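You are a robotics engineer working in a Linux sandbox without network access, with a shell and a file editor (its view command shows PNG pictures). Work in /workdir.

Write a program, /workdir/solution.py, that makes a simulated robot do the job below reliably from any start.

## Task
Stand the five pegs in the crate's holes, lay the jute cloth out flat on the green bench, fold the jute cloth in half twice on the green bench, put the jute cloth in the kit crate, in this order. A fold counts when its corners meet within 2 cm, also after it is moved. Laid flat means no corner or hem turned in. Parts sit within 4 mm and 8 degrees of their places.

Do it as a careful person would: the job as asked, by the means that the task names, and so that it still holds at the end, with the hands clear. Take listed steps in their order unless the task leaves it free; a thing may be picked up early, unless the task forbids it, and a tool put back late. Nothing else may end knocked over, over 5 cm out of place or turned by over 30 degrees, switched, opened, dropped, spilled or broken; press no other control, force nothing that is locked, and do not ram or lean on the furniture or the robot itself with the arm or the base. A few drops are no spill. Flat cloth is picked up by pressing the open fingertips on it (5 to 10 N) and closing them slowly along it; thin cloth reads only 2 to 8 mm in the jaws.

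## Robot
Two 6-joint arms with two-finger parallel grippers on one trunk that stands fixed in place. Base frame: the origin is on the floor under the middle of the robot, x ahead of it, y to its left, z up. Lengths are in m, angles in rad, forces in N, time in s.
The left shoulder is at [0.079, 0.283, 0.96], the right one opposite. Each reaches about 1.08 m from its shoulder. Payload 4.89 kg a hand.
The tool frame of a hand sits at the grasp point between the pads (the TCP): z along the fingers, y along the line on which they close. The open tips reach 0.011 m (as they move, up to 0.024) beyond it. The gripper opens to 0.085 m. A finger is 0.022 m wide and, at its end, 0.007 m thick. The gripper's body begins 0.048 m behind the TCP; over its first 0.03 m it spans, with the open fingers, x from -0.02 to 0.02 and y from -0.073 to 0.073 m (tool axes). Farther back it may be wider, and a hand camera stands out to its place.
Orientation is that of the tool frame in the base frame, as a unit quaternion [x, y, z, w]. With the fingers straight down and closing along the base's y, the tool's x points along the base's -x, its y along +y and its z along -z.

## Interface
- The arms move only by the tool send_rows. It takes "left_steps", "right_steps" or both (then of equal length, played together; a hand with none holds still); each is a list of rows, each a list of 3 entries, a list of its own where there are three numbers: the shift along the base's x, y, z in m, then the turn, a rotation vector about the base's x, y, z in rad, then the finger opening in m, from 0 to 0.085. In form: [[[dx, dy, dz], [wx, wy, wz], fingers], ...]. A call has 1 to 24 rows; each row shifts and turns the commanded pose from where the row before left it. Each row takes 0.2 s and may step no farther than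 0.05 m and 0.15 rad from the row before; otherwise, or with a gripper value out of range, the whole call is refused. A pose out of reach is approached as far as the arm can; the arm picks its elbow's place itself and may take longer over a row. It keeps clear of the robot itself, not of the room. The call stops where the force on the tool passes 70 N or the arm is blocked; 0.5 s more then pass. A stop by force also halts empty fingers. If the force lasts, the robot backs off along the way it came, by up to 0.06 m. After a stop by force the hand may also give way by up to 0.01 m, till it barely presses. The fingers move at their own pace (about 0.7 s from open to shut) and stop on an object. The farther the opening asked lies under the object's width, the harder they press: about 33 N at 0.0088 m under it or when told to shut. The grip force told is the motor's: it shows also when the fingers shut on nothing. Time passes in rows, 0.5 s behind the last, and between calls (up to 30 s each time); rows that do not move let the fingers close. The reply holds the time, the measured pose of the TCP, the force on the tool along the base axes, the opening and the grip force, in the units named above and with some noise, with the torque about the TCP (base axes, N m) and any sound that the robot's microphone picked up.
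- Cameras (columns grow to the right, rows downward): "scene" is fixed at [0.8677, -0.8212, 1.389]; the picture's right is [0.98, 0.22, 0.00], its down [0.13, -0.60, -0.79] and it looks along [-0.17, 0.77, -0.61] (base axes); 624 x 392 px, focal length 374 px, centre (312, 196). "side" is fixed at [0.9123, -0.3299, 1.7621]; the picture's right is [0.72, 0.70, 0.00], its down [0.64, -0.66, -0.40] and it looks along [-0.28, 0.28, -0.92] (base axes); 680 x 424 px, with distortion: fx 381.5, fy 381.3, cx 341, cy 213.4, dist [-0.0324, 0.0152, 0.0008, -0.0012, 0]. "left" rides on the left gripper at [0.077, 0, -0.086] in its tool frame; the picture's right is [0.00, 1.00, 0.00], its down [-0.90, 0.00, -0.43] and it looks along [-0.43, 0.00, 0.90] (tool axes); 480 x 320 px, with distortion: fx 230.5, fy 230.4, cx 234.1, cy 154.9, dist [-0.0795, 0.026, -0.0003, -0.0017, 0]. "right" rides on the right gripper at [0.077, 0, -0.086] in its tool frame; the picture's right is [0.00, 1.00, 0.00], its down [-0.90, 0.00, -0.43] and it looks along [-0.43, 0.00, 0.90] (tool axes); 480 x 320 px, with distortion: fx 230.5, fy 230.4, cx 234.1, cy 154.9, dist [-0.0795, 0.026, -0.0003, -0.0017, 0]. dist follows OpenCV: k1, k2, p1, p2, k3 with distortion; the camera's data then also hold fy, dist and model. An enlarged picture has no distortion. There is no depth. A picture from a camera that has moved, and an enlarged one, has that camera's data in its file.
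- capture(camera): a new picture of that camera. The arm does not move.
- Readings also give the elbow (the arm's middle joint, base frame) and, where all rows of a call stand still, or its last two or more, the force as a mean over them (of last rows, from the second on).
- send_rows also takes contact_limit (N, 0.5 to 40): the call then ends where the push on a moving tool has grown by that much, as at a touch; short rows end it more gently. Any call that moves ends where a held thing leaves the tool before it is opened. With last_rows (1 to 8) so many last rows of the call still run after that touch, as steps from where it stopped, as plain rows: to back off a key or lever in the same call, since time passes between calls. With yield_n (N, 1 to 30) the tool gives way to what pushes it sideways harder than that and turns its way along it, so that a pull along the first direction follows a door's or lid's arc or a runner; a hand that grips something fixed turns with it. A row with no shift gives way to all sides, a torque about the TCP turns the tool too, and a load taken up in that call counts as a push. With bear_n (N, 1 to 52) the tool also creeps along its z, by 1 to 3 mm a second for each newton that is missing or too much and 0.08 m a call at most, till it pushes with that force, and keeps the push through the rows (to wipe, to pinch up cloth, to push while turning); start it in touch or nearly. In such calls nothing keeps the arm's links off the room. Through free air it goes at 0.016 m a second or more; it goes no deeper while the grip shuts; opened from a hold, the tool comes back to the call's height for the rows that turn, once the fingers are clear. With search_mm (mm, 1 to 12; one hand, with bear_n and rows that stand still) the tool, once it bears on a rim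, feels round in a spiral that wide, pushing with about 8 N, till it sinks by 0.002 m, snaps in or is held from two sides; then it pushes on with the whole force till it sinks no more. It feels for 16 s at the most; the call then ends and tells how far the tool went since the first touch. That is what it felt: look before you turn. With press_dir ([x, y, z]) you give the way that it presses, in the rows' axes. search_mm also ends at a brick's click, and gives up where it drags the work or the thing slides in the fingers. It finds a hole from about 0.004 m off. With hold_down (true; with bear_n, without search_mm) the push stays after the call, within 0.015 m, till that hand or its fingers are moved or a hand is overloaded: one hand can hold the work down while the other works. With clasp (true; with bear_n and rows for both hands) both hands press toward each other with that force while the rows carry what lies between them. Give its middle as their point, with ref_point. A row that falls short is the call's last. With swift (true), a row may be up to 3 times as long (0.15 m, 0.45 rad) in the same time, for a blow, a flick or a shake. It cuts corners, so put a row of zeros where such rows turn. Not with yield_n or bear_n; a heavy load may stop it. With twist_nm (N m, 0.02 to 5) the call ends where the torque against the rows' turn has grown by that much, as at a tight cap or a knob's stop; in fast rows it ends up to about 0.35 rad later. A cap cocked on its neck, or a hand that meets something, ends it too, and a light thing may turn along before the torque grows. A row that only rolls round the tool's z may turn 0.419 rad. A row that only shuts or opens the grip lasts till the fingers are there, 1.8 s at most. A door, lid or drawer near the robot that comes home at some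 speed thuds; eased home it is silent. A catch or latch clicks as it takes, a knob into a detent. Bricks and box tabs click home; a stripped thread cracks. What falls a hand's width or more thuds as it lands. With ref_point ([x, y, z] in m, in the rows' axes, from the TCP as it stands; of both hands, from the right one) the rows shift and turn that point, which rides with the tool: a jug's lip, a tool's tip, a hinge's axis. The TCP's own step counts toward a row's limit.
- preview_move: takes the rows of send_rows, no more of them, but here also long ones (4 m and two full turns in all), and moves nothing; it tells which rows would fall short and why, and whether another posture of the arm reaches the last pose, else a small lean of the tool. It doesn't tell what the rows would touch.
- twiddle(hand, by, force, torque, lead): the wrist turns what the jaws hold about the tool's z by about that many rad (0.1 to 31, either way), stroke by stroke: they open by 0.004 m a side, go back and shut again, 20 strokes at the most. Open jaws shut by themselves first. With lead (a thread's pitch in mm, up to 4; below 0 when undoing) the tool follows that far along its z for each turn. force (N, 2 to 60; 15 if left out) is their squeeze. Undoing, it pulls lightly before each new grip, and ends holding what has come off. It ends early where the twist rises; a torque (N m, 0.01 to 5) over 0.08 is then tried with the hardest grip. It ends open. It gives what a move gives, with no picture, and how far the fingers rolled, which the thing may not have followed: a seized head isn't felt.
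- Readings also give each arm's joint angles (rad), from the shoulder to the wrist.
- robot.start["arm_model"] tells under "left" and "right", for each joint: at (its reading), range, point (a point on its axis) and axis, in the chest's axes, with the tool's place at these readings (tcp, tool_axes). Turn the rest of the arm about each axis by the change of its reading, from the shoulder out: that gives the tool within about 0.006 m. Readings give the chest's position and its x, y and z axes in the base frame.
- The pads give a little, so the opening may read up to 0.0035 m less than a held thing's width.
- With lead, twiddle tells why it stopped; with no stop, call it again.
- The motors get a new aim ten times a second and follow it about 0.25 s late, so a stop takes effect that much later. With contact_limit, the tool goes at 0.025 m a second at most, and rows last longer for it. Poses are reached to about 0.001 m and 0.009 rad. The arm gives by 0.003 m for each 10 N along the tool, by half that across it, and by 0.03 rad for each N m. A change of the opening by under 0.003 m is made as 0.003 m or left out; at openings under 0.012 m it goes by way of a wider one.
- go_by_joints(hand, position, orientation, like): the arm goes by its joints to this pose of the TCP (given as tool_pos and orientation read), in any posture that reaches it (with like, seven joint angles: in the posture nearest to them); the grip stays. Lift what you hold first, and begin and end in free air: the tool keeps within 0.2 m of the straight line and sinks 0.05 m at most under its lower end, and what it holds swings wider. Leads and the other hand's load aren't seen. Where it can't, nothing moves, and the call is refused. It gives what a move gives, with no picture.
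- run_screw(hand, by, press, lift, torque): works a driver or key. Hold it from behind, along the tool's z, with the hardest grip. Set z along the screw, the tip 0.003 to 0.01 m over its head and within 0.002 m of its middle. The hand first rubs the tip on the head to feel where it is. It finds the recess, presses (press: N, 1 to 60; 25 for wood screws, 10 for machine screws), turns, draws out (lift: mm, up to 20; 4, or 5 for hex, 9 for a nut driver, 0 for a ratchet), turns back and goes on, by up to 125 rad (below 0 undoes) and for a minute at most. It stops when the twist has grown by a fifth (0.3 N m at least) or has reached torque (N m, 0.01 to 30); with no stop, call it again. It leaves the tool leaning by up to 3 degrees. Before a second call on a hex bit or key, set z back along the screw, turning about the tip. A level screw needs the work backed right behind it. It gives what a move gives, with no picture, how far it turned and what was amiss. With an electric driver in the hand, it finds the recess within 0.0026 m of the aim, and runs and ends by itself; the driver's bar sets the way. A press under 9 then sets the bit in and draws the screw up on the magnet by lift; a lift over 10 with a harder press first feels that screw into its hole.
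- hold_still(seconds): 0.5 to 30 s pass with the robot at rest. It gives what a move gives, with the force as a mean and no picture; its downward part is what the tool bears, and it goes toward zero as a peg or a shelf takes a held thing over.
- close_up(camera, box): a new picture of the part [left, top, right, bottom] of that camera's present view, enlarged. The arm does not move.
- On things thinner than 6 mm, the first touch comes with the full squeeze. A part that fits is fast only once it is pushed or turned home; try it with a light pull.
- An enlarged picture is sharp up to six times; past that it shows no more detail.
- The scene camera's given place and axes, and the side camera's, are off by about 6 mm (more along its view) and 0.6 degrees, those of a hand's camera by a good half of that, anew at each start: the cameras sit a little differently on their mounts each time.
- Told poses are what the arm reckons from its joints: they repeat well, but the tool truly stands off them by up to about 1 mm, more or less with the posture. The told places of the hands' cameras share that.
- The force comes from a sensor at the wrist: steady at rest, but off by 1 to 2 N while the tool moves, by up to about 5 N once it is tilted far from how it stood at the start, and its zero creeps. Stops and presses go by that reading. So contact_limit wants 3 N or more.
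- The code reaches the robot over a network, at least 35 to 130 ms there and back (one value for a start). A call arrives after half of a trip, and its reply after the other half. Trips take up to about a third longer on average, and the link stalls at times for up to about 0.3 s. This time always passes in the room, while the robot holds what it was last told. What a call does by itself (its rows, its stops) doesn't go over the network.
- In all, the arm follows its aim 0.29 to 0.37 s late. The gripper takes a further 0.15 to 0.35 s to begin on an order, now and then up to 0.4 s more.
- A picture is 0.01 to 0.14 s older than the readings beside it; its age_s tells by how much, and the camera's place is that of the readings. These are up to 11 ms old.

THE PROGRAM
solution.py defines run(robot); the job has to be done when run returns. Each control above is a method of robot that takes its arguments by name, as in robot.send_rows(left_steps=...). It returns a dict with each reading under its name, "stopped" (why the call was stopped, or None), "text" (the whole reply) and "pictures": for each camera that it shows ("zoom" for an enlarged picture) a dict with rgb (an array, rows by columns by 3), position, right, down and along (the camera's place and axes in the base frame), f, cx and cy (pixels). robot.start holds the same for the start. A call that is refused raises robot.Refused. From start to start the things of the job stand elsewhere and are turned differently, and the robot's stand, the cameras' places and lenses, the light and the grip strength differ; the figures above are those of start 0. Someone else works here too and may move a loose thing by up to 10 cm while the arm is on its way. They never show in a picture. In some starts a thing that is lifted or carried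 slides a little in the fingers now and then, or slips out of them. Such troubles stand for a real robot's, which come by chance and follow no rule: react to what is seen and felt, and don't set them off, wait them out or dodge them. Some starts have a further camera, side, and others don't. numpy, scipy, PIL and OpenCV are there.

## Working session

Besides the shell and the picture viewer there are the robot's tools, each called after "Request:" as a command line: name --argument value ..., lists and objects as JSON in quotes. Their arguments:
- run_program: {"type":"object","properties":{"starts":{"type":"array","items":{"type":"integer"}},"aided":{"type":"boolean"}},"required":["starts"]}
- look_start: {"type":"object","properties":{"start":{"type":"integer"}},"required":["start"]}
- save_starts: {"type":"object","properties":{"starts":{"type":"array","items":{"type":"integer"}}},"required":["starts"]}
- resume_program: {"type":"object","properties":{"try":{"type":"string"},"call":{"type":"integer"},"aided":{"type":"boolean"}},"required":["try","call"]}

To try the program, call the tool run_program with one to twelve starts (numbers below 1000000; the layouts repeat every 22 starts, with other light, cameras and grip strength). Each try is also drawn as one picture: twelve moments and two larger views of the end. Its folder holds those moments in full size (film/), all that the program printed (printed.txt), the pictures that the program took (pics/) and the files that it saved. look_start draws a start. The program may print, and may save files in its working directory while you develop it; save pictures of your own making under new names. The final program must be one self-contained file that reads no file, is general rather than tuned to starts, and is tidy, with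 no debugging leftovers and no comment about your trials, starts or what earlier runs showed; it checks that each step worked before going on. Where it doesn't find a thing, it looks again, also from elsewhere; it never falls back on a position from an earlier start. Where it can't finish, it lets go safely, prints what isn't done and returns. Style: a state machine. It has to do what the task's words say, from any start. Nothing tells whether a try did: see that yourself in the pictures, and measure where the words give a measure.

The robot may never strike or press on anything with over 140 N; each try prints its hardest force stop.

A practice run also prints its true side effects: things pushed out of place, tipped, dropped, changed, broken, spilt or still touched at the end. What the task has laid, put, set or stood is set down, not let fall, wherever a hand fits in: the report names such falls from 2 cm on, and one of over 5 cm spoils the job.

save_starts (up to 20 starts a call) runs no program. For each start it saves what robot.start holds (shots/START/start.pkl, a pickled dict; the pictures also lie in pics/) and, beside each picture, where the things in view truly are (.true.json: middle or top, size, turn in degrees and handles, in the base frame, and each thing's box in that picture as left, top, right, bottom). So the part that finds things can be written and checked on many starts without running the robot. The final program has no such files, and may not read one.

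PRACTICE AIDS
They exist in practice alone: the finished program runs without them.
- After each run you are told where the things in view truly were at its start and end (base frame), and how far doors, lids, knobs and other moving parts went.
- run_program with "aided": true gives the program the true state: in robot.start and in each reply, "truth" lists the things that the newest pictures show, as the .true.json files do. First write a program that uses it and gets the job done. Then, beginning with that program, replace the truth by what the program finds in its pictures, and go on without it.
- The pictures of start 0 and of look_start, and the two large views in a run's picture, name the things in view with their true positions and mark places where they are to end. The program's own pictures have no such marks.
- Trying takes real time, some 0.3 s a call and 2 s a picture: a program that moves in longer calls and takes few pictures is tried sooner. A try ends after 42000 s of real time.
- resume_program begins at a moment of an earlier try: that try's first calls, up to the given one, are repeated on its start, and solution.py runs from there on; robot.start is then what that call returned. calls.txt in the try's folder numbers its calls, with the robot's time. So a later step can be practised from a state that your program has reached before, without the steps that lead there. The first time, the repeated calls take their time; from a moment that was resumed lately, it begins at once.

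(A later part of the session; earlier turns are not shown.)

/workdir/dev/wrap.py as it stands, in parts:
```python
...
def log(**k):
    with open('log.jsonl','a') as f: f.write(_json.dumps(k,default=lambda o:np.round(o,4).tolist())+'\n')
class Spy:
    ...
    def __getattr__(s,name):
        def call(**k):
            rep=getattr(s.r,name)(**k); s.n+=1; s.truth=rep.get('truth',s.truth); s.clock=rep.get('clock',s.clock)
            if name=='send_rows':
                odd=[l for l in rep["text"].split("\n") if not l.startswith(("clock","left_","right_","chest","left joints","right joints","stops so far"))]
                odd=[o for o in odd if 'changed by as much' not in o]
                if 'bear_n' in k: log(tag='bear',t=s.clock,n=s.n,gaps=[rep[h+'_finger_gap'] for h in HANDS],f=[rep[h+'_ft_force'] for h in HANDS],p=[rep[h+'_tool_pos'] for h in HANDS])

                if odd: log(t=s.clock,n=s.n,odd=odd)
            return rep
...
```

View /workdir/runs/073_start31/film.png

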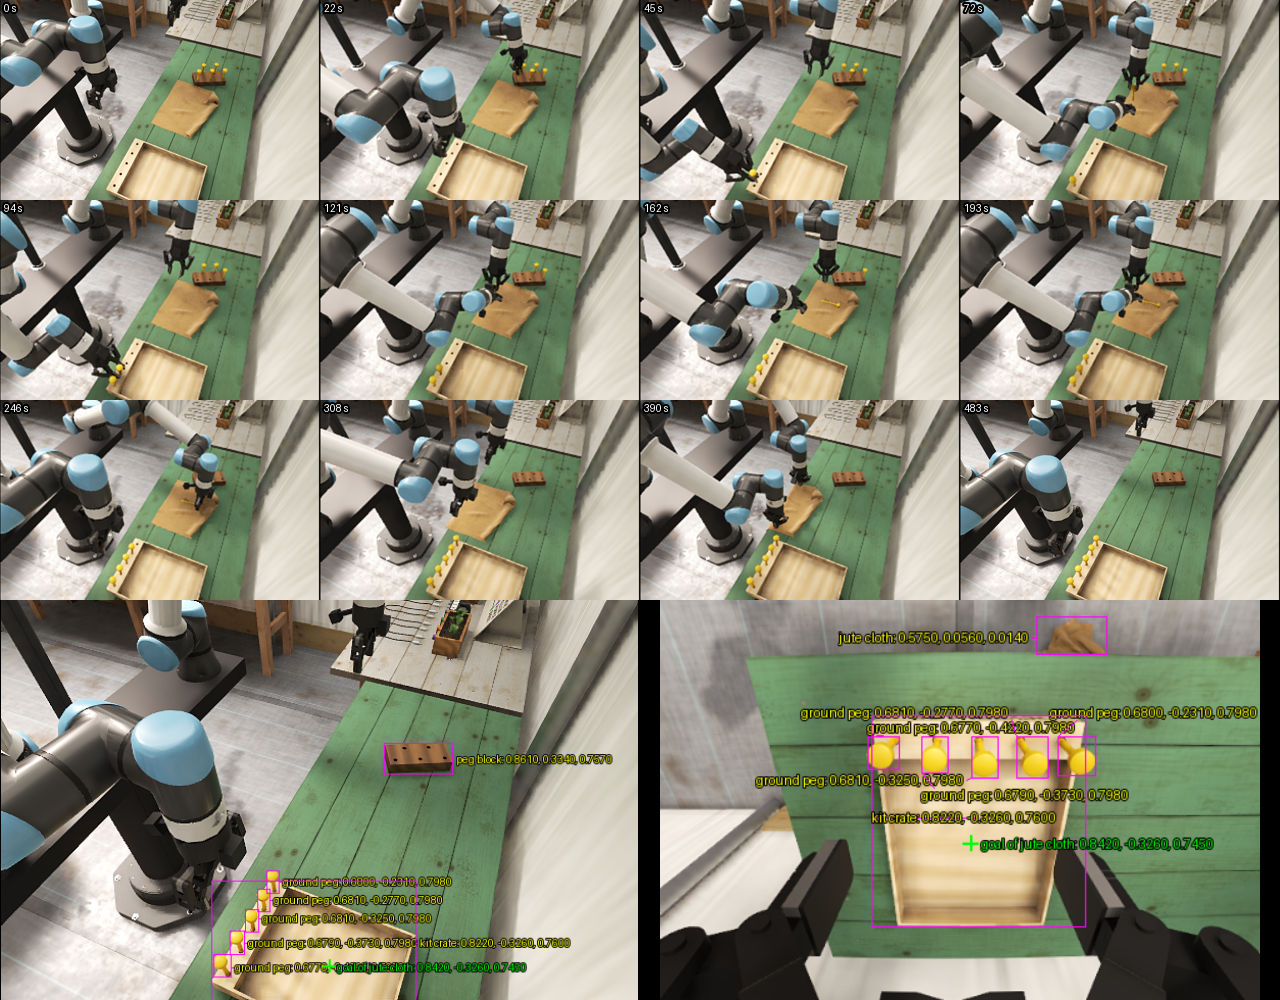

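View /workdir/runs/073_start23/film.png

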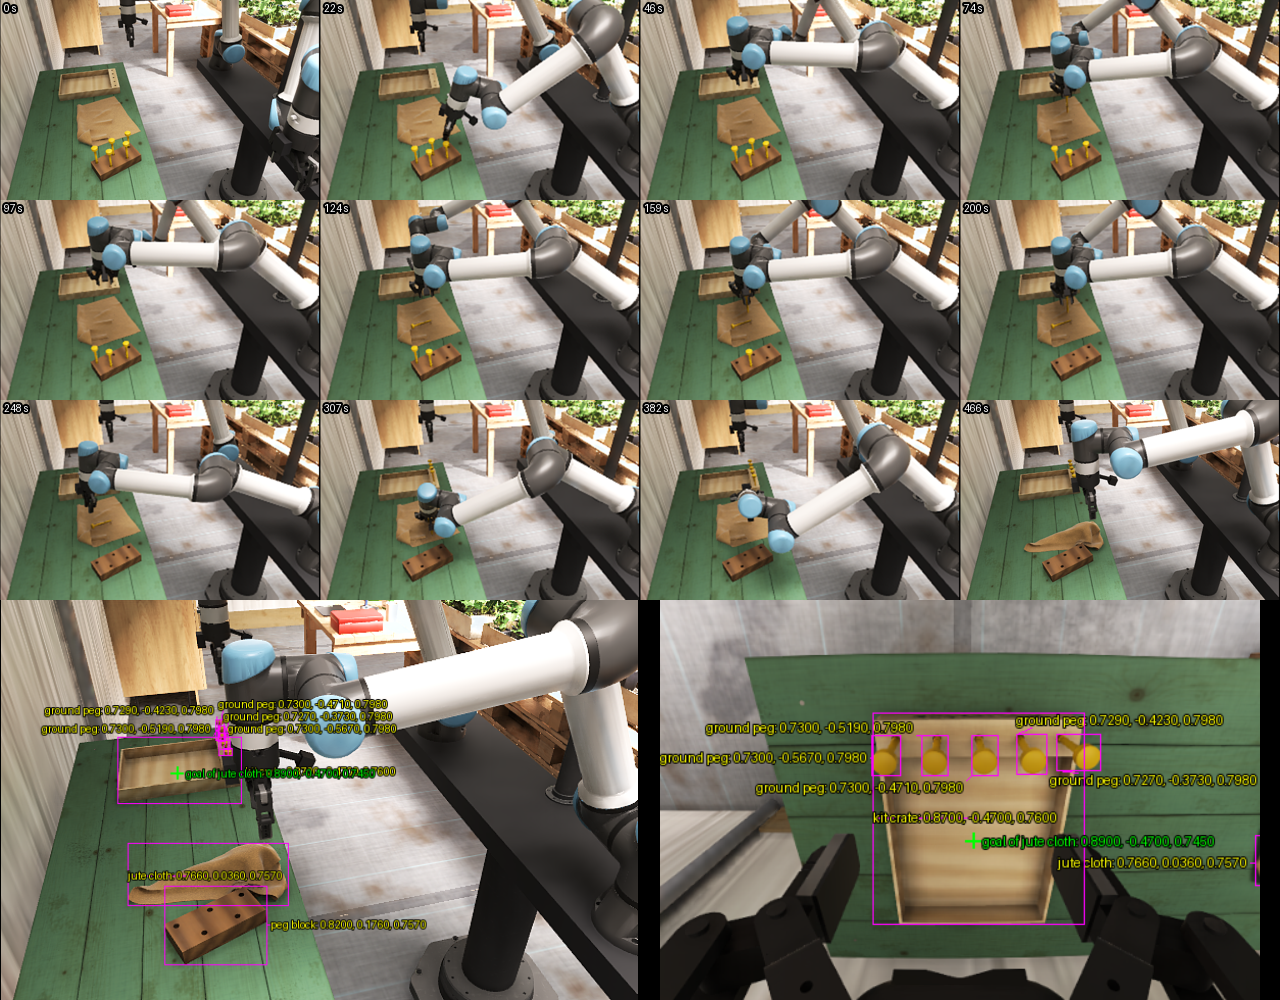

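```bash
cd /workdir && sed -i "s/if 'changed by as much' not in o\]/if 'changed by as much' not in o]; odd=[] if odd==s.__dict__.get('last') and len(odd)==1 else odd; s.last=odd or s.__dict__.get('last')/" dev/wrap.py; python3 dev/lg.py 073_start31 | grep -v "odd \['hardest press of base, trunk or arm so far: [0-9]* N'\]" | cut -c1-270 | awk '$1>225 || $1=="C"' | tail -n +1 | sed -n '1,200p' | grep -v read_crate | tail -62
```

```text
 332.3 n235 see_cloth gaps [84.8 85.3] crate [ 822. -326.] -90.0 near [ 582.9  200.1  576.8 -148. ] far [ 789.4  202.6  774.4 -143.4] lane 0.025 area 69875
            C [[576, 194, 697], [568, -149, 715], [588, -47, 744], [695, 108, 743]] open 0.53
 332.3 n235 spread gaps [84.8 85.3] SETBACK the cloth does not slide over the bench's edge crate [ 822. -326.] -90.0
            C [[576, 194, 697], [568, -149, 715], [588, -47, 744], [695, 108, 743]] open 0.53
 339.1 n240 recover_cloth gaps [84.8 85.3] crate [ 822. -326.] -90.0
 341.0 n244 see_cloth gaps [84.8 85.3] crate [ 822. -326.] -90.0 near [ 582.1  204.8  575.6 -150.2] far [ 780.4  211.6  777.4 -152.4] lane 0.025 area 77350
            C [[576, 194, 697], [568, -149, 715], [588, -47, 744], [695, 108, 743]] open 0.53
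 341.0 n244 judge_cloth gaps [84.8 85.3] crate [ 822. -326.] -90.0 sizes [198.4 201.8 355.1 364.    6.1] -> spread
 348.7 n246 bear gaps [0. 0.] f [1.2 0.  5.6 3.1 0.3 8. ] p [ 601.7  177.7  765.6  602.1 -128.6  765.4]
 353.2 n250 see_cloth gaps [84.8 85.3] crate [ 822. -326.] -90.0 near [ 579.1  197.9  577.7 -151.3] far [ 758.4  212.6  755.4 -153.4] lane 0.025 area 65535
            C [[577, 192, 680], [574, -154, 699], [571, -50, 745], [676, 107, 743]] open 0.48
 360.9 n252 bear gaps [0. 0.] f [1.2 0.4 6.6 1.5 0.8 7.3] p [ 601.5  174.   765.6  601.1 -125.9  765.4]
 365.4 n256 see_cloth gaps [85.3 85.3] crate [ 822. -326.] -90.0 near [ 579.8  200.1  578.7 -150.1] far [ 745.4  214.6  743.4 -153.4] lane 0.025 area 62638
            C [[580, 194, 663], [578, -154, 681], [557, -49, 729], [659, 108, 743]] open 0.45
 373.0 n258 bear gaps [0. 0.] f [1.6 0.2 8.2 2.3 1.4 6.8] p [ 601.9  174.4  765.4  600.8 -126.3  765.1]
 377.5 n262 see_cloth gaps [85.3 85.3] crate [ 822. -326.] -90.0 near [ 578.4  199.   579.5 -149.3] far [ 730.4  214.6  725.4 -154.4] lane 0.025 area 59187
            C [[581, 192, 644], [576, -153, 664], [560, -49, 703], [640, 108, 743]] open 0.41
 377.5 n262 spread gaps [85.3 85.3] SETBACK the cloth does not slide over the bench's edge crate [ 822. -326.] -90.0
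            C [[581, 192, 644], [576, -153, 664], [560, -49, 703], [640, 108, 743]] open 0.41
 384.3 n267 recover_cloth gaps [85.3 85.3] crate [ 822. -326.] -90.0
 386.2 n271 see_cloth gaps [85.3 85.3] crate [ 822. -326.] -90.0 near [ 577.1  204.1  579.6 -152.1] far [ 772.4  173.6  724.4 -151.4] lane 0.025 area 61782
            C [[581, 192, 644], [576, -153, 664], [560, -49, 703], [640, 108, 743]] open 0.41
 386.2 n271 judge_cloth gaps [85.3 85.3] crate [ 822. -326.] -90.0 sizes [197.7 144.8 356.2 328.5   9.2] -> spread
 393.9 n273 bear gaps [0. 0.] f [1.6 1.  6.4 2.  1.2 6.9] p [ 601.7  178.7  765.6  602.1 -128.9  765.4]
 398.4 n277 see_cloth gaps [85.3 84.8] crate [ 822. -326.] -90.0 near [ 576.2  196.   580.4 -148.8] far [ 744.4  175.6  706.4 -153.4] lane 0.025 area 54760
            C [[583, 192, 628], [576, -153, 645], [563, -51, 683], [624, 106, 743]] open 0.37
 406.0 n279 bear gaps [0. 0.] f [ 1.1 -0.2  6.7  2.8  1.3  5.4] p [ 600.9  172.3  766.2  601.3 -122.8  765.6]
 410.5 n283 see_cloth gaps [84.8 85.3] crate [ 822. -326.] -90.0 near [ 577.4  196.6  580.6 -147.6] far [ 737.4  173.6  687.4 -145.4] lane 0.025 area 48435
            C [[583, 194, 612], [580, -151, 625], [571, -50, 660], [606, 107, 745]] open 0.33
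 418.1 n285 bear gaps [0. 0.] f [1.  1.2 6.3 1.8 1.  4.9] p [ 600.1  171.3  767.4  601.4 -122.3  766. ]
 422.6 n289 see_cloth gaps [85.3 85.3] crate [ 822. -326.] -90.0 near [ 579.1  197.1  582.6 -147.7] far [ 714.4  172.6  662.4 -145.4] lane 0.025 area 39441
            C [[580, 197, 589], [580, -151, 600], [574, -51, 633], [583, 108, 750]] open 0.28
 422.6 n289 spread gaps [85.3 85.3] SETBACK the cloth does not slide over the bench's edge crate [ 822. -326.] -90.0
            C [[580, 197, 589], [580, -151, 600], [574, -51, 633], [583, 108, 750]] open 0.28
 429.6 n294 recover_cloth gaps [85.3 85.3] crate [ 822. -326.] -90.0
 431.6 n298 see_cloth gaps [85.3 85.3] crate [ 822. -326.] -90.0 near [ 578.5  203.1  582.7 -151.3] far [ 674.4  206.6  659.4 -154.4] lane 0.025 area 40260
            C [[580, 197, 589], [580, -151, 600], [574, -51, 633], [583, 108, 750]] open 0.28
 431.6 n298 judge_cloth gaps [85.3 85.3] crate [ 822. -326.] -90.0 sizes [ 96.   76.7 354.4 361.3   9.4] -> spread
 439.2 n300 bear gaps [0. 0.] f [1.  0.6 5.  2.2 0.3 6.6] p [ 601.   176.9  766.3  601.3 -128.2  766.5]
 443.7 n304 see_cloth gaps [85.3 85.3] crate [ 822. -326.] -90.0 near [ 995.4 -207.4  995.1 -282.2] far [1009.4 -207.4 1020.4 -282.4] lane 0.025 area 1358
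            C [[648, 221, 15], [659, 64, 1], [574, 97, 1], [481, 122, 1]] open 0.22
 443.7 n304 spread gaps [85.3 85.3] SETBACK the cloth's near hem does not lie free crate [ 822. -326.] -90.0
            C [[648, 221, 15], [659, 64, 1], [574, 97, 1], [481, 122, 1]] open 0.22
 450.5 n309 recover_cloth gaps [85.3 85.3] crate [ 822. -326.] -90.0
 452.5 n313 see_cloth gaps [85.3 85.3] crate [ 822. -326.] -90.0 near [ 995.4 -211.4  995.4 -302.4] far [1026.4 -210.4 1026.4 -303.4] lane 0.025 area 2722
            C [[648, 221, 15], [659, 64, 1], [574, 97, 1], [481, 122, 1]] open 0.22
 452.5 n313 judge_cloth gaps [85.3 85.3] crate [ 822. -326.] -90.0 sizes [31.  31.  91.  93.   7.1] -> spread
 452.5 n313 spread gaps [85.3 85.3] SETBACK the cloth's near hem does not lie free crate [ 822. -326.] -90.0
            C [[648, 221, 15], [659, 64, 1], [574, 97, 1], [481, 122, 1]] open 0.22
 459.2 n318 recover_cloth gaps [85.3 85.3] crate [ 822. -326.] -90.0
 461.2 n322 see_cloth gaps [85.3 85.3] crate [ 822. -326.] -90.0 near [ 994.6 -209.9  995.5 -304. ] far [1026.4 -209.4 1026.4 -304.4] lane 0.025 area 2826
            C [[648, 221, 15], [659, 64, 1], [574, 97, 1], [481, 122, 1]] open 0.22
 461.2 n322 judge_cloth gaps [85.3 85.3] crate [ 822. -326.] -90.0 sizes [31.8 30.9 94.2 95.   9.7] -> spread
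 461.2 n322 spread gaps [85.3 85.3] SETBACK the cloth's near hem does not lie free crate [ 822. -326.] -90.0
            C [[648, 221, 15], [659, 64, 1], [574, 97, 1], [481, 122, 1]] open 0.22
 468.3 n327 recover_cloth gaps [85.3 85.3] crate [ 822. -326.] -90.0
 470.2 n331 see_cloth gaps [85.3 85.3] crate [ 822. -326.] -90.0 near [ 995.4 -210.4  995.4 -304.4] far [1025.4 -210.4 1026.4 -304.4] lane 0.025 area 2778
            C [[648, 221, 15], [659, 64, 1], [574, 97, 1], [481, 122, 1]] open 0.22
 470.2 n331 judge_cloth gaps [85.3 85.3] crate [ 822. -326.] -90.0 sizes [30.  31.  94.  94.   9.1] -> spread
 470.2 n331 spread gaps [85.3 85.3] SETBACK the cloth's near hem does not lie free crate [ 822. -326.] -90.0
            C [[648, 221, 15], [659, 64, 1], [574, 97, 1], [481, 122, 1]] open 0.22
 477.0 n336 recover_cloth gaps [85.3 85.3] crate [ 822. -326.] -90.0
```

```bash
cd /workdir && python3 dev/lg.py 073_start23 | grep -v "odd \['hardest press of base, trunk or arm so far: [0-9]* N'\]" | cut -c1-270 | awk '$1>235 && $1<400' | grep -v read_crate | head -40; cat dev/kin.py | head -70
```

```text
 240.5 n175 choose_peg gaps [84.8 85.2] crate [ 871. -470.] -90.0
 242.3 n177 find_fallen gaps [84.8 85.2] crate [ 871. -470.] -90.0
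 246.0 n181 measure_fallen gaps [84.8 85.2] peg [873.4 -67.6 752.4 789.1 -95.  796.3] miderr [ 6.4  3.4 23.3] tilt 85.0 crate [ 871. -470.] -90.0
 254.5 n184 take_peg gaps [23.6 85.2] peg [873.4 -67.6 752.4 789.1 -95.  796.3] miderr [ 6.4  4.4 23.3] tilt 86.0 crate [ 871. -470.] -90.0
 256.8 n185 pick_fallen gaps [23.6 85.2] crate [ 871. -470.] -90.0
 260.8 n186 odd ['the left forearm leant on something, up to 24 N', 'stopped in row 17 (left hand): the arm was blocked (forearm on something outside); the commanded pose is now the measured one']
 260.8 n186 pass_peg gaps [23.6 35.2] SETBACK stopped in row 17 (left hand): the arm was blocked (forearm on something outside); the commanded pose is now the measured one crate [ 871. -470.] -90.0
 262.1 n187 odd ['the left forearm leant on something, up to 18 N']
 263.3 n188 odd ['the left forearm leant on something, up to 9 N']
 264.2 n189 odd ['the left forearm leant on something, up to 9 N']
 267.9 n190 odd ['the left forearm leant on something, up to 12 N']
 269.2 n191 odd ['the left forearm leant on something, up to 9 N']
 269.2 n191 recover_peg gaps [23.6 85.2] crate [ 871. -470.] -90.0
 273.9 n193 odd ['the left forearm leant on something, up to 80 N', 'hardest press of base, trunk or arm so far: 79 N', 'stopped in row 16 (left hand): the arm was blocked (forearm on something outside); the commanded pose is now the measured one']
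 273.9 n193 pass_peg gaps [23.6 35.2] SETBACK stopped in row 16 (left hand): the arm was blocked (forearm on something outside); the commanded pose is now the measured one crate [ 871. -470.] -90.0
 282.3 n198 recover_peg gaps [23.6 84.8] crate [ 871. -470.] -90.0
 285.9 n200 odd ['the left forearm leant on something, up to 80 N', 'hardest press of base, trunk or arm so far: 80 N', 'stopped in row 15 (left hand): the arm was blocked (forearm on something outside); the commanded pose is now the measured one']
 285.9 n200 pass_peg gaps [23.6 35.2] SETBACK stopped in row 15 (left hand): the arm was blocked (forearm on something outside); the commanded pose is now the measured one crate [ 871. -470.] -90.0
 286.9 n201 odd ['the left forearm leant on something, up to 21 N', 'hardest press of base, trunk or arm so far: 80 N']
 289.4 n202 odd ['the left forearm leant on something, up to 31 N', 'hardest press of base, trunk or arm so far: 80 N', 'stopped in row 3 (left hand): the arm was blocked; the commanded pose is now the measured one']
 289.4 n202 recover_peg gaps [23.6 40. ] SETBACK stopped in row 3 (left hand): the arm was blocked; the commanded pose is now the measured one crate [ 871. -470.] -90.0
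 290.4 n204 odd ['the left forearm leant on something, up to 25 N', 'hardest press of base, trunk or arm so far: 80 N']
 291.7 n205 odd ['the left forearm leant on something, up to 14 N', 'hardest press of base, trunk or arm so far: 80 N']
 292.6 n206 odd ['the left forearm leant on something, up to 13 N', 'hardest press of base, trunk or arm so far: 80 N']
 296.1 n207 odd ['the left forearm leant on something, up to 16 N', 'hardest press of base, trunk or arm so far: 80 N']
 297.2 n208 odd ['the left forearm leant on something, up to 13 N', 'hardest press of base, trunk or arm so far: 80 N']
 310.0 n213 lay_peg gaps [39.6 84.8] crate [ 871. -470.] -90.0
 310.0 n213 recover_peg gaps [39.6 84.8] crate [ 871. -470.] -90.0
 334.0 n236 choose_peg gaps [85.2 84.8] crate [ 871. -470.] -90.0
 335.8 n238 find_fallen gaps [85.2 84.8] crate [ 871. -470.] -90.0
 339.2 n242 measure_fallen gaps [85.2 84.8] peg [789.8 -95.5 757.3 787.2   3.  745.1] miderr [0.6 0.3 1.5] tilt 84.0 crate [ 871. -470.] -90.0
 349.9 n245 take_peg gaps [23.2 84.8] peg [789.8 -95.5 757.3 787.2   3.  745.1] miderr [0.6 0.3 2.5] tilt 84.0 crate [ 871. -470.] -90.0
 352.0 n246 pick_fallen gaps [23.2 84.8] crate [ 871. -470.] -90.0
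 364.6 n253 pass_peg gaps [44.8  8.8] crate [ 871. -470.] -90.0
 367.9 n255 see_peg gaps [44.8  8.8] peg [ 729.  -284.1  905.5  731.9 -284.5  804.7] miderr [-1.6  0.7  2.6] tilt 5.0 crate [ 871. -470.] -90.0
 369.7 n257 see_peg gaps [44.8  8.8] peg [ 731.8 -362.3  890.5  732.4 -361.8  789.6] miderr [-0.9  0.9  3.6] tilt 4.0 crate [ 871. -470.] -90.0
 372.6 n260 see_peg gaps [44.8  8.8] peg [ 732.8 -361.   879.1  742.9 -361.   778. ] miderr [ 4.6  1.  -1.9] tilt 3.0 crate [ 871. -470.] -90.0
 380.4 n264 set_peg gaps [44.8 30.4] crate [ 870. -470.] -90.0
 382.5 n266 choose_peg gaps [44.8 85.2] crate [ 870. -470.] -90.0
 386.4 n269 see_cloth gaps [84.8 85.2] crate [ 870. -470.] -90.0 near [ 661.4   16.2  742.3 -325.7] far [ 956.7   23.2  950.7 -276.8] lane -0.105 area 79210
import numpy as np, pickle
from scipy.spatial.transform import Rotation as Rot
class Arm:
    def __init__(s, start, hand):
        m=start['arm_model'][hand]; idx=[0,1,3,4,5,6]
        s.at=np.array(m['at'])[idx]; s.rng=np.array(m['range'])[idx]
        c=np.array(start['chest position'])
        s.pt=np.array(m['point'])[idx]+c; s.ax=np.array(m['axis'])[idx]; s.ax/=np.linalg.norm(s.ax,axis=1)[:,None]
        s.tcp=np.array(m['tcp'])+c; s.R=Rot.from_matrix(np.array(m['tool_axes']).T).as_matrix()
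    def fk(s,q):
        R=np.eye(3); t=np.zeros(3); P=[];A=[]
        for i in range(6):
            P.append(R@s.pt[i]+t); A.append(R@s.ax[i])
            r=Rot.from_rotvec(s.ax[i]*(q[i]-s.at[i])).as_matrix()
            t=R@(s.pt[i]-r@s.pt[i])+t; R=R@r
        return R@s.tcp+t,R@s.R,np.array(P),np.array(A)
    def ik(s,p,R,q=None):
        q=s.at.copy() if q is None else q.copy(); R=R.as_matrix()
        for it in range(100):
            x,M,P,A=s.fk(q)
            e=np.r_[p-x,0.3*Rot.from_matrix(R@M.T).as_rotvec()]
            if np.linalg.norm(e)<1e-5: break
            J=np.vstack([np.cross(A,x-P).T,0.3*A.T])
            dq=J.T@np.linalg.solve(J@J.T+1e-4*np.eye(6),e)
            dq*=min(1,0.25/np.abs(dq).max())
            q=np.clip(q+dq,s.rng[:,0],s.rng[:,1])
        return q,np.linalg.norm(e)
```

```bash
cd /workdir && python3 dev/lg.py 073_start31 | grep -v "odd \['hardest press of base, trunk or arm so far: [0-9]* N'\]" | cut -c1-290 | awk '{if($1!="C")t=$1} t>225 && t<333' | grep -v read_crate; for s in 22 24 25 26 27 28 30 32 33; do echo == $s; python3 dev/lg.py 073_start$s measure_fallen odd pick_fallen lay_peg pass_peg set_peg choose_peg read_crate| grep -E 'measure|SETB|leant|lay_peg' | cut -c1-200; done; cat dev/reach.py | head -30
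```

```text
 233.8 n175 choose_peg gaps [85.3 85.3] crate [ 820. -320.] -90.0
 235.6 n177 find_fallen gaps [85.3 85.3] crate [ 820. -320.] -90.0
 239.1 n181 measure_fallen gaps [85.3 85.3] peg [863.9 115.  752.4 765.4 118.9 741.7] miderr [ 1.1 -1.1 -2.7] tilt 85.0 crate [ 820. -320.] -90.0
 248.3 n184 take_peg gaps [23.2 85.3] peg [863.9 115.  752.4 765.4 118.9 741.7] miderr [ 1.1 -0.1 -2.7] tilt 85.0 crate [ 820. -320.] -90.0
 250.4 n185 pick_fallen gaps [23.2 85.3] crate [ 820. -320.] -90.0
 260.3 n190 odd ['the right forearm leant on something, up to 12 N']
 262.8 n192 pass_peg gaps [44.7  8.8] crate [ 820. -320.] -90.0
 263.9 n193 odd ['the right forearm leant on something, up to 80 N', 'hardest press of base, trunk or arm so far: 79 N', 'stopped in row 3 (right hand): the arm was blocked (forearm on something outside); the commanded pose is now the measured one']
 263.9 n193 set_peg gaps [44.7  8.8] SETBACK stopped in row 3 (right hand): the arm was blocked (forearm on something outside); the commanded pose is now the measured one crate [ 814. -326.] -90.0
 264.8 n194 odd ['the right forearm leant on something, up to 35 N', 'hardest press of base, trunk or arm so far: 79 N']
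 275.7 n200 recover_peg gaps [84.8  8.8] crate [ 821. -326.] -90.0
 278.2 n203 see_peg gaps [84.8  8.8] peg [ 677.1 -137.9  901.9  674.  -137.6  800.7] miderr [-6.4  0.2  3.8] tilt 1.0 crate [ 821. -326.] -90.0
 279.9 n205 see_peg gaps [84.8  8.8] peg [ 681.2 -217.4  891.5  680.9 -217.   790.4] miderr [-6.9  0.8  3.5] tilt 0.0 crate [ 821. -326.] -90.0
 282.9 n208 see_peg gaps [84.8  8.8] peg [ 682.1 -216.3  879.2  692.5 -215.8  778.1] miderr [-1.   0.9 -1.8] tilt 0.0 crate [ 821. -326.] -90.0
 290.4 n212 set_peg gaps [84.8 29.5] crate [ 822. -326.] -90.0
 292.5 n214 choose_peg gaps [84.8 85.3] crate [ 822. -326.] -90.0
 294.5 n217 see_cloth gaps [84.8 85.3] crate [ 822. -326.] -90.0 near [689.8 272.3 672.8 -75.9] far [936.4 256.6 892.4 -80.4] lane 0.025 area 76523
            C [[692, 269, 742], [674, -75, 742], [710, 23, 742], [827, 170, 743]] open 0.55
 294.5 n217 judge_cloth gaps [84.8 85.3] crate [ 822. -326.] -90.0 sizes [247.2 219.7 348.6 339.9  12.8] -> spread
 303.8 n219 bear gaps [0. 0.] f [1.3 1.7 8.7 1.9 1.5 4.8] p [ 601.8  174.3  765.7  601.1 -124.8  765.4]
 308.2 n223 see_cloth gaps [84.8 85.3] crate [ 822. -326.] -90.0 near [ 572.5  197.9  565.3 -146.2] far [ 814.4  198.6  783.4 -143.4] lane 0.025 area 75570
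            C [[567, 199, 733], [564, -147, 733], [600, -44, 742], [713, 108, 743]] open 0.56
 315.7 n225 bear gaps [0. 0.] f [1.5 0.6 6.6 1.7 2.2 5.3] p [ 601.8  172.3  765.6  600.6 -122.8  765.4]
 320.2 n229 see_cloth gaps [85.3 85.3] crate [ 822. -326.] -90.0 near [ 578.6  199.3  565.1 -146.8] far [ 805.4  199.6  779.4 -144.4] lane 0.025 area 74691
            C [[569, 196, 715], [563, -148, 727], [595, -45, 744], [707, 107, 743]] open 0.56
 327.8 n231 bear gaps [0. 0.] f [ 1.4 -0.7  6.3  2.   1.2  5.6] p [ 601.7  172.7  765.5  600.8 -123.7  765.4]
 332.3 n235 see_cloth gaps [84.8 85.3] crate [ 822. -326.] -90.0 near [ 582.9  200.1  576.8 -148. ] far [ 789.4  202.6  774.4 -143.4] lane 0.025 area 69875
            C [[576, 194, 697], [568, -149, 715], [588, -47, 744], [695, 108, 743]] open 0.53
 332.3 n235 spread gaps [84.8 85.3] SETBACK the cloth does not slide over the bench's edge crate [ 822. -326.] -90.0
            C [[576, 194, 697], [568, -149, 715], [588, -47, 744], [695, 108, 743]] open 0.53
== 22
  31.2 n 30 pass_peg gaps [ 0.  35.7] SETBACK the left hand lost its hold crate [ 820. -370.] -90.0
 241.8 n181 measure_fallen gaps [85.1 85.1] peg [782.4 158.9 750.4 685.6 140.6 741. ] miderr [ 0.4  0.2 -3.1] tilt 86.0 crate [ 819. -370.] -90.0
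== 24
  42.8 n 37 set_peg gaps [45.1  0. ] SETBACK the right hand lost its hold crate [ 820. -370.] -90.0
 259.9 n190 measure_fallen gaps [85.1 85.1] peg [ 747.4  -94.1  752.3  679.1 -165.9  742.7] miderr [ 1.  -0.2 -1.3] tilt 84.0 crate [ 819. -370.] -90.0
 282.5 n199 lay_peg gaps [85.1 40.3] crate [ 819. -370.] -90.0
 308.9 n227 measure_fallen gaps [85.1 84.7] peg [737.    3.  756.5 739.7 101.4 741.7] miderr [ 0.3  0.7 -0.5] tilt 84.0 crate [ 819. -370.] -90.0
== 25
  89.3 n 66 set_peg gaps [45.1  0. ] SETBACK the right hand lost its hold crate [ 819. -370.] -90.0
 259.8 n190 measure_fallen gaps [84.7 85.2] peg [ 703.5 -218.6  752.5  606.3 -206.5  739.8] miderr [ 0.3  0.1 -1.5] tilt 85.0 crate [ 817. -370.] -90.0
 279.5 n198 lay_peg gaps [84.7 40.3] crate [ 817. -370.] -90.0
 306.6 n226 measure_fallen gaps [84.7 85.2] peg [736.7   3.4 754.2 736.3 102.1 743.8] miderr [-0.5  0.3  0.3] tilt 85.0 crate [ 817. -370.] -90.0
== 26
 177.9 n124 set_peg gaps [44.9  0. ] SETBACK the right hand lost its hold crate [ 820. -370.] -90.0
 257.3 n190 measure_fallen gaps [84.6 85. ] peg [ 707.3 -217.6  750.7  614.  -250.1  741.5] miderr [-0.  -0.  -1.7] tilt 85.0 crate [ 819. -370.] -90.0
 262.8 n192 pick_fallen gaps [84.6 27.3] SETBACK something is in the way of the fingers crate [ 819. -370.] -90.0
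 295.4 n228 measure_fallen gaps [84.6 85. ] peg [ 707.3 -217.7  750.8  614.  -250.3  741.7] miderr [-0.  -0.2 -1.5] tilt 85.0 crate [ 819. -370.] -90.0
 301.0 n230 pick_fallen gaps [84.6 26.9] SETBACK something is in the way of the fingers crate [ 819. -370.] -90.0
 333.6 n266 measure_fallen gaps [84.6 85. ] peg [ 707.  -217.8  752.   614.3 -250.3  742.1] miderr [-0.  -0.2 -0.7] tilt 85.0 crate [ 819. -370.] -90.0
 342.2 n268 pick_fallen gaps [84.6 27.3] SETBACK something is in the way of the fingers crate [ 819. -370.] -90.0
 379.0 n304 measure_fallen gaps [84.6 85. ] peg [ 706.4 -217.7  752.5  613.9 -250.2  741.8] miderr [-0.5 -0.1 -0.6] tilt 85.0 crate [ 819. -370.] -90.0
 388.3 n306 pick_fallen gaps [84.6 26.9] SETBACK something is in the way of the fingers crate [ 819. -370.] -90.0
 425.4 n342 measure_fallen gaps [84.6 85. ] peg [ 707.  -217.8  750.5  614.2 -250.2  742.9] miderr [-0.1 -0.2 -1.1] tilt 85.0 crate [ 820. -374.] -90.0
 431.4 n344 pick_fallen gaps [84.6 26.9] SETBACK something is in the way of the fingers crate [ 820. -374.] -90.0
 463.6 n380 measure_fallen gaps [84.6 84.6] peg [ 707.1 -217.8  751.2  614.1 -250.   742.7] miderr [-0.1 -0.1 -0.8] tilt 85.0 crate [ 821. -378.] -89.0
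 483.5 n388 lay_peg gaps [84.6 40.6] crate [ 821. -378.] -89.0
 509.0 n416 measure_fallen gaps [84.6 85. ] peg [737.2 -11.1 752.9 736.   87.8 746.2] miderr [ 0.6 -0.1  0.7] tilt 85.0 crate [ 821. -378.] -89.0
== 27
  49.8 n 37 set_peg gaps [45.5  0. ] SETBACK the right hand lost its hold crate [ 820. -370.] -90.0
 276.4 n190 measure_fallen gaps [84.8 85.1] peg [ 764.4 -378.2  757.6  862.9 -376.4  744.1] miderr [ 0.2 -0.3 -1.8] tilt 85.0 crate [ 818. -370.] -90.0
 298.5 n199 lay_peg gaps [84.8 39.9] crate [ 818. -370.] -90.0
 327.8 n227 measure_fallen gaps [84.8 84.8] peg [736.1   0.9 754.6 734.   98.9 743.1] miderr [0.1 0.4 0.1] tilt 85.0 crate [ 818. -370.] -90.0
 509.2 n309 odd ['stopped in row 5 (left hand): the held thing left the tool; the commanded pose is now the measured one']
== 28
 216.8 n148 pass_peg gaps [ 0.  35.1] SETBACK the left hand lost its hold crate [ 819. -420.] -90.0
 252.4 n185 measure_fallen gaps [85.3 85.3] peg [770.8 167.  751.8 708.4  89.8 742.7] miderr [ 0.2  0.3 -1.5] tilt 85.0 crate [ 819. -420.] -90.0
 302.0 n215 read_crate gaps [44.8 85.3] SETBACK the crate is not in sight crate [ 819. -419.] -90.0
 302.0 n215 choose_peg gaps [44.8 85.3] SETBACK the crate is not in sight crate [ 819. -419.] -90.0
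 653.9 n395 read_crate gaps [85.3 84.8] SETBACK the crate is not in sight crate [ 819. -419.] -90.0
== 30
 219.6 n153 set_peg gaps [44.8  0. ] SETBACK the right hand lost its hold crate [ 820. -271.] -90.0
 255.8 n188 measure_fallen gaps [84.8 85.1] peg [729.1 112.  752.  715.8  14.  744.4] miderr [ 0.8 -0.5 -0.6] tilt 86.0 crate [ 820. -271.] -90.0
 286.8 n201 odd ['the right forearm leant on something, up to 58 N', 'hardest press of base, trunk or arm so far: 58 N']
 286.8 n202 set_peg gaps [44.8  8.8] SETBACK the hole is no longer there crate [ 808. -276.] -89.0
== 32
 140.3 n 95 set_peg gaps [44.9  0. ] SETBACK the right hand lost its hold crate [ 819. -370.] -90.0
 270.3 n188 measure_fallen gaps [84.7 85.2] peg [ 712.1  -23.1  751.6  705.8 -121.6  741.9] miderr [ 0.1 -1.9 -2. ] tilt 85.0 crate [ 818. -370.] -90.0
== 33
  32.5 n 30 pass_peg gaps [ 0.  35.2] SETBACK the left hand lost its hold crate [ 820. -370.] -90.0
 255.5 n181 measure_fallen gaps [84.8 85.3] peg [730.4 220.2 785.1 742.1 131.5 740.2] miderr [ 1.   0.1 -3.2] tilt 63.0 crate [ 819. -370.] -90.0
 271.7 n186 pass_peg gaps [22.7 34.8] SETBACK a place is out of reach crate [ 819. -370.] -90.0
 281.1 n193 pass_peg gaps [22.7 34.8] SETBACK a place is out of reach crate [ 819. -370.] -90.0
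 289.9 n200 pass_peg gaps [22.7 34.8] SETBACK a place is out of reach crate [ 819. -370.] -90.0
 311.1 n210 lay_peg gaps [39.5 85.3] crate [ 819. -370.] -90.0
 338.7 n239 measure_fallen gaps [85.3 85.3] peg [737.5  -2.7 753.2 731.5  95.7 742.6] miderr [-0.3  1.  -0.8] tilt 85.0 crate [ 819. -370.] -90.0
import sys; sys.path.insert(0,'dev')
from kin import *; from base import tool
d=pickle.load(open('shots/0/start.pkl','rb')); A=Arm(d,'right')
for z in (0.765,0.85,1.0,1.2):
  for pitch in (0.4,0,-0.3,-0.6,-0.8,-1.2,-1.57):
    row=[]
    for y in (-0.55,-0.37,-0.2,0,0.15,0.3):
        q=None; best=0
        for x in np.arange(0.5,1.25,0.01):
            q,e=A.ik(np.array([x,y,z]),tool(0,pitch),q)
            if e<1e-3 and q[2]>0.25: best=x
            elif best: break
        row.append(round(best,2))
    print(z,pitch,*row)
```

```bash
cd /workdir && grep -l "left the tool" runs/*/log.jsonl 2>/dev/null | while read f; do python3 - "$f" <<'E'
import sys,json
f=sys.argv[1]; E=[json.loads(l) for l in open(f)]
for i,e in enumerate(E):
    if any('left the tool' in o for o in e.get('odd',[])):
        nx=next((x for x in E[i+1:] if x.get('tag')),{})
        print(f.split('/')[1],round(e['t']),[o[:45] for o in e['odd'] if 'left the' in o or 'thud' in o],nx.get('tag'),nx.get('setback','')[:30],nx.get('gaps'))
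E
done | head -60
python3 - <<'E'
import json,glob,numpy as np
R={}
for f in sorted(glob.glob('/workdir/runs/0[67]*/log.jsonl')):
    E=[json.loads(l) for l in open(f)]
    sv=[e for e in E if e.get('tag')=='survey' and 'front' in e]
    if not sv or sv[0]['n']==0: continue
    fr=sv[0]['front']; k=0
    for i,e in enumerate(E):
        if e.get('tag')=='take_overhang':
            s=[x for x in E[:i] if x.get('tag')=='see_cloth' and 'near' in x][-1]
            nx=[x for x in E[i:] if x.get('tag') in('spread','fold_once','fold_twice','stow')]
            if nx and s['C']:
                C=np.array(s['C']); 
                R.setdefault(nx[0]['tag'],[]).append([fr-s['near']['left'][0],fr-s['near']['right'][0],C[:,2].min()])
for k,v in R.items():
    v=np.array(v)*1000; print(k,len(v),'min',v.min(0).round(1),'mean',v.mean(0).round(1),'max',v.max(0).round(1), 'sd',v.std(0).round(1))
E
```

```text
012_start24 78 ['stopped in row 13 (right hand): the held thin'] pinched3  [0.0451, 0.0696]
012_start25 77 ['stopped in row 13 (right hand): the held thin'] pinched3  [0.0252, 0.0643]
012_start25 78 ['stopped in row 4 (right hand): the held thing'] hang3  [0.0252, 0.0]
015_start13 97 ['stopped in row 2 (right hand): the held thing'] None  None
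015_start27 104 ['stopped in row 2 (right hand): the held thing'] None  None
015_start35 102 ['stopped in row 2 (right hand): the held thing'] None  None
015_start5 101 ['stopped in row 2 (right hand): the held thing'] None  None
019_start47 39 ['stopped in row 3 (left hand): the held thing '] None  None
020_start2 25 ['stopped in row 7 (left hand): the held thing '] pass_peg the left hand lost its hold [0.0, 0.0348]
021_start0 153 ['stopped in row 4 (left hand): the held thing '] draw_peg the left hand lost its hold [0.0, 0.0851]
032_start58 343 ['stopped in row 5 (left hand): the held thing '] fold_twice the left hand lost its hold [0.0, 0.0022]
032_start68 25 ['stopped in row 8 (left hand): the held thing '] pass_peg the left hand lost its hold [0.0, 0.0354]
064_start72 72 ['heard: thud', 'stopped in row 9 (left hand): the held thing '] pass_peg the left hand lost its hold [0.0, 0.0348]
073_start27 509 ['stopped in row 5 (left hand): the held thing '] recover_cloth stopped in row 5 (left hand):  [0.0, 0.0023]
spread 63 min [ 13.   12.6 676. ] mean [ 15.9  17.4 730.1] max [ 24.4  19.2 735. ] sd [1.8 1.2 7.9]
fold_once 58 min [ 12.8  13.9 728. ] mean [ 16.1  16.6 730.8] max [ 19.3  19.2 734. ] sd [1.3 0.9 1.5]
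fold_twice 56 min [ 15.8  17.1 728. ] mean [ 17.9  19.2 730.6] max [ 19.7  21.2 733. ] sd [0.9 0.8 1. ]
stow 53 min [  7.2  18.4 726. ] mean [ 27.5  21.1 734.9] max [ 33.9  23.8 740. ] sd [5.6 1.2 2. ]
```

```bash
cd /workdir && ls runs/073_start28/pics | sed -n '1,400p' | awk -F_ '$1>=206 && $1<=218' | head -20; python3 dev/lg.py 073_start28 | grep -E 'n(20[0-9]|21[0-9]|22[0-9]) ' | cut -c1-200; python3 dev/lg.py 073_start31 survey | cut -c1-200
```

```text
206_left.json
206_left.png
208_left.json
208_left.png
210_left.json
210_left.png
213_left.json
213_left.png
215_left.json
215_left.png
 283.4 n200 see_peg gaps [44.8  8.9] peg [ 676.  -310.1  890.5  674.7 -309.9  789.4] miderr [-5.6 -0.   6.5] tilt 8.0 crate [ 819. -420.] -90.0
 286.5 n203 see_peg gaps [44.8  8.9] peg [ 677.1 -310.7  880.1  691.4 -310.4  779.4] miderr [ 1.9  0.4 -0.7] tilt 9.0 crate [ 819. -420.] -90.0
 294.8 n207 set_peg gaps [44.8 29.7] crate [ 819. -419.] -90.0
 302.0 n215 read_crate gaps [44.8 85.3] SETBACK the crate is not in sight crate [ 819. -419.] -90.0
 302.0 n215 choose_peg gaps [44.8 85.3] SETBACK the crate is not in sight crate [ 819. -419.] -90.0
 310.7 n220 recover_peg gaps [84.8 85.3] crate [ 819. -419.] -90.0
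 315.1 n227 read_crate gaps [84.8 85.3] holeerr [-0.6 -1.   0.  -1. ] free [] crate [ 819. -419.] -90.0
 315.1 n227 choose_peg gaps [84.8 85.3] crate [ 819. -419.] -90.0
  10.9 n 16 survey gaps [85.3 85.3] holeerr [-0.3  1.1 -0.9  1.1] free None top 0.7380086425504611 front 0.5844110772664011 cams [[-0.6, -2.0, -1.2, 0.0, 0.0, -4.9], [-0.5, 1.7, 4.8, 0.0, 0.0, 0.1]] c
```

```bash
cd /workdir && cat dev/zz.sh dev/zn.sh dev/mont.py; for s in 22 23 24 25 26 27 28 29 32 33; do echo $s $(ls runs/073_start$s/pics | grep zoom.png | tr '\n' ' '); done
```

```text
#!/bin/bash
# zz.sh cols runs... : montage of all zooms of those runs
cd /workdir; c=$1; shift; python3 dev/mont.py /tmp/m.png $c $(for r in "$@"; do ls runs/$r*/pics/*zoom.png; done); python3 -c "
import cv2;i=cv2.imread('/tmp/m.png');s=min(1,1300/i.shape[1]);cv2.imwrite('/tmp/m.png',cv2.resize(i,None,fx=s,fy=s,interpolation=cv2.INTER_AREA))"
#!/bin/bash
# zn.sh run index cols : montage of the index-th zoom of each start
cd /workdir; python3 - "$@" <<'PY'
import sys,glob,cv2,numpy as np,os
run,idx,cols=sys.argv[1],int(sys.argv[2]),int(sys.argv[3]); res=[]
for d in sorted(glob.glob(f'runs/{run}*')):
    f=sorted(glob.glob(d+'/pics/*zoom.png'))
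    if len(f)<=max(idx,-idx-1): continue
    i=cv2.resize(cv2.imread(f[idx]),(420,294),interpolation=cv2.INTER_AREA); cv2.putText(i,os.path.basename(d),(3,14),0,0.5,(0,0,255),1); res.append(i)
while len(res)%cols: res.append(np.zeros_like(res[0]))
cv2.imwrite('/tmp/m.png',np.vstack([np.hstack(res[i:i+cols]) for i in range(0,len(res),cols)]))
PY
import sys,cv2,numpy as np,os
out=sys.argv[1]; cols=int(sys.argv[2]); fs=sys.argv[3:]
ims=[cv2.imread(f) for f in fs]
H=max(i.shape[0] for i in ims); W=max(i.shape[1] for i in ims)
res=[]
for f,i in zip(fs,ims):
    c=np.zeros((H,W,3),np.uint8); c[:i.shape[0],:i.shape[1]]=i
    cv2.putText(c,os.path.basename(f)[:-4],(3,14),0,0.5,(0,0,255),1); res.append(c)
while len(res)%cols: res.append(np.zeros_like(res[0]))
cv2.imwrite(out,np.vstack([np.hstack(res[i:i+cols]) for i in range(0,len(res),cols)]))
22 043_zoom.png 263_zoom.png 273_zoom.png 282_zoom.png 292_zoom.png 301_zoom.png 310_zoom.png 320_zoom.png 329_zoom.png
23 116_zoom.png 225_zoom.png 233_zoom.png 237_zoom.png 250_zoom.png 330_zoom.png 339_zoom.png 348_zoom.png 358_zoom.png
24 052_zoom.png 315_zoom.png 338_zoom.png 347_zoom.png 356_zoom.png 366_zoom.png 375_zoom.png 384_zoom.png 394_zoom.png
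25 088_zoom.png 328_zoom.png 355_zoom.png 364_zoom.png 374_zoom.png 383_zoom.png 392_zoom.png 402_zoom.png 411_zoom.png
26 157_zoom.png 230_zoom.png 271_zoom.png 311_zoom.png 351_zoom.png 391_zoom.png 528_zoom.png 587_zoom.png 613_zoom.png
27 053_zoom.png 350_zoom.png 354_zoom.png 360_zoom.png 369_zoom.png 379_zoom.png 388_zoom.png 397_zoom.png 407_zoom.png 416_zoom.png
28 183_zoom.png 254_zoom.png 321_zoom.png 328_zoom.png 352_zoom.png 358_zoom.png 407_zoom.png 443_zoom.png 449_zoom.png 458_zoom.png 467_zoom.png 476_zoom.png 486_zoom.png
29 078_zoom.png 224_zoom.png 231_zoom.png 245_zoom.png 360_zoom.png 367_zoom.png 392_zoom.png 420_zoom.png 449_zoom.png 477_zoom.png 505_zoom.png
32 124_zoom.png 309_zoom.png 337_zoom.png 345_zoom.png 355_zoom.png 364_zoom.png 373_zoom.png 383_zoom.png 392_zoom.png 401_zoom.png
33 044_zoom.png 227_zoom.png 234_zoom.png 248_zoom.png 347_zoom.png 407_zoom.png 432_zoom.png
```

```bash
cd /workdir && python3 - <<'E'
import cv2,numpy as np
L=[(22,263),(23,330),(24,315),(25,328),(26,528),(27,350),(27,360),(28,321),(28,328),(28,358),(28,407),(29,360),(29,367),(32,309),(32,337),(33,347)]
res=[]
for s,n in L:
    i=cv2.resize(cv2.imread(f'runs/073_start{s}/pics/{n:03d}_zoom.png'),(400,280),interpolation=cv2.INTER_AREA); cv2.putText(i,f'{s} {n}',(3,16),0,0.6,(0,0,255),2); res.append(i)
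cv2.imwrite('/tmp/m.png',np.vstack([np.hstack(res[i:i+4]) for i in range(0,16,4)]))
E
```

```text
(no output)
```

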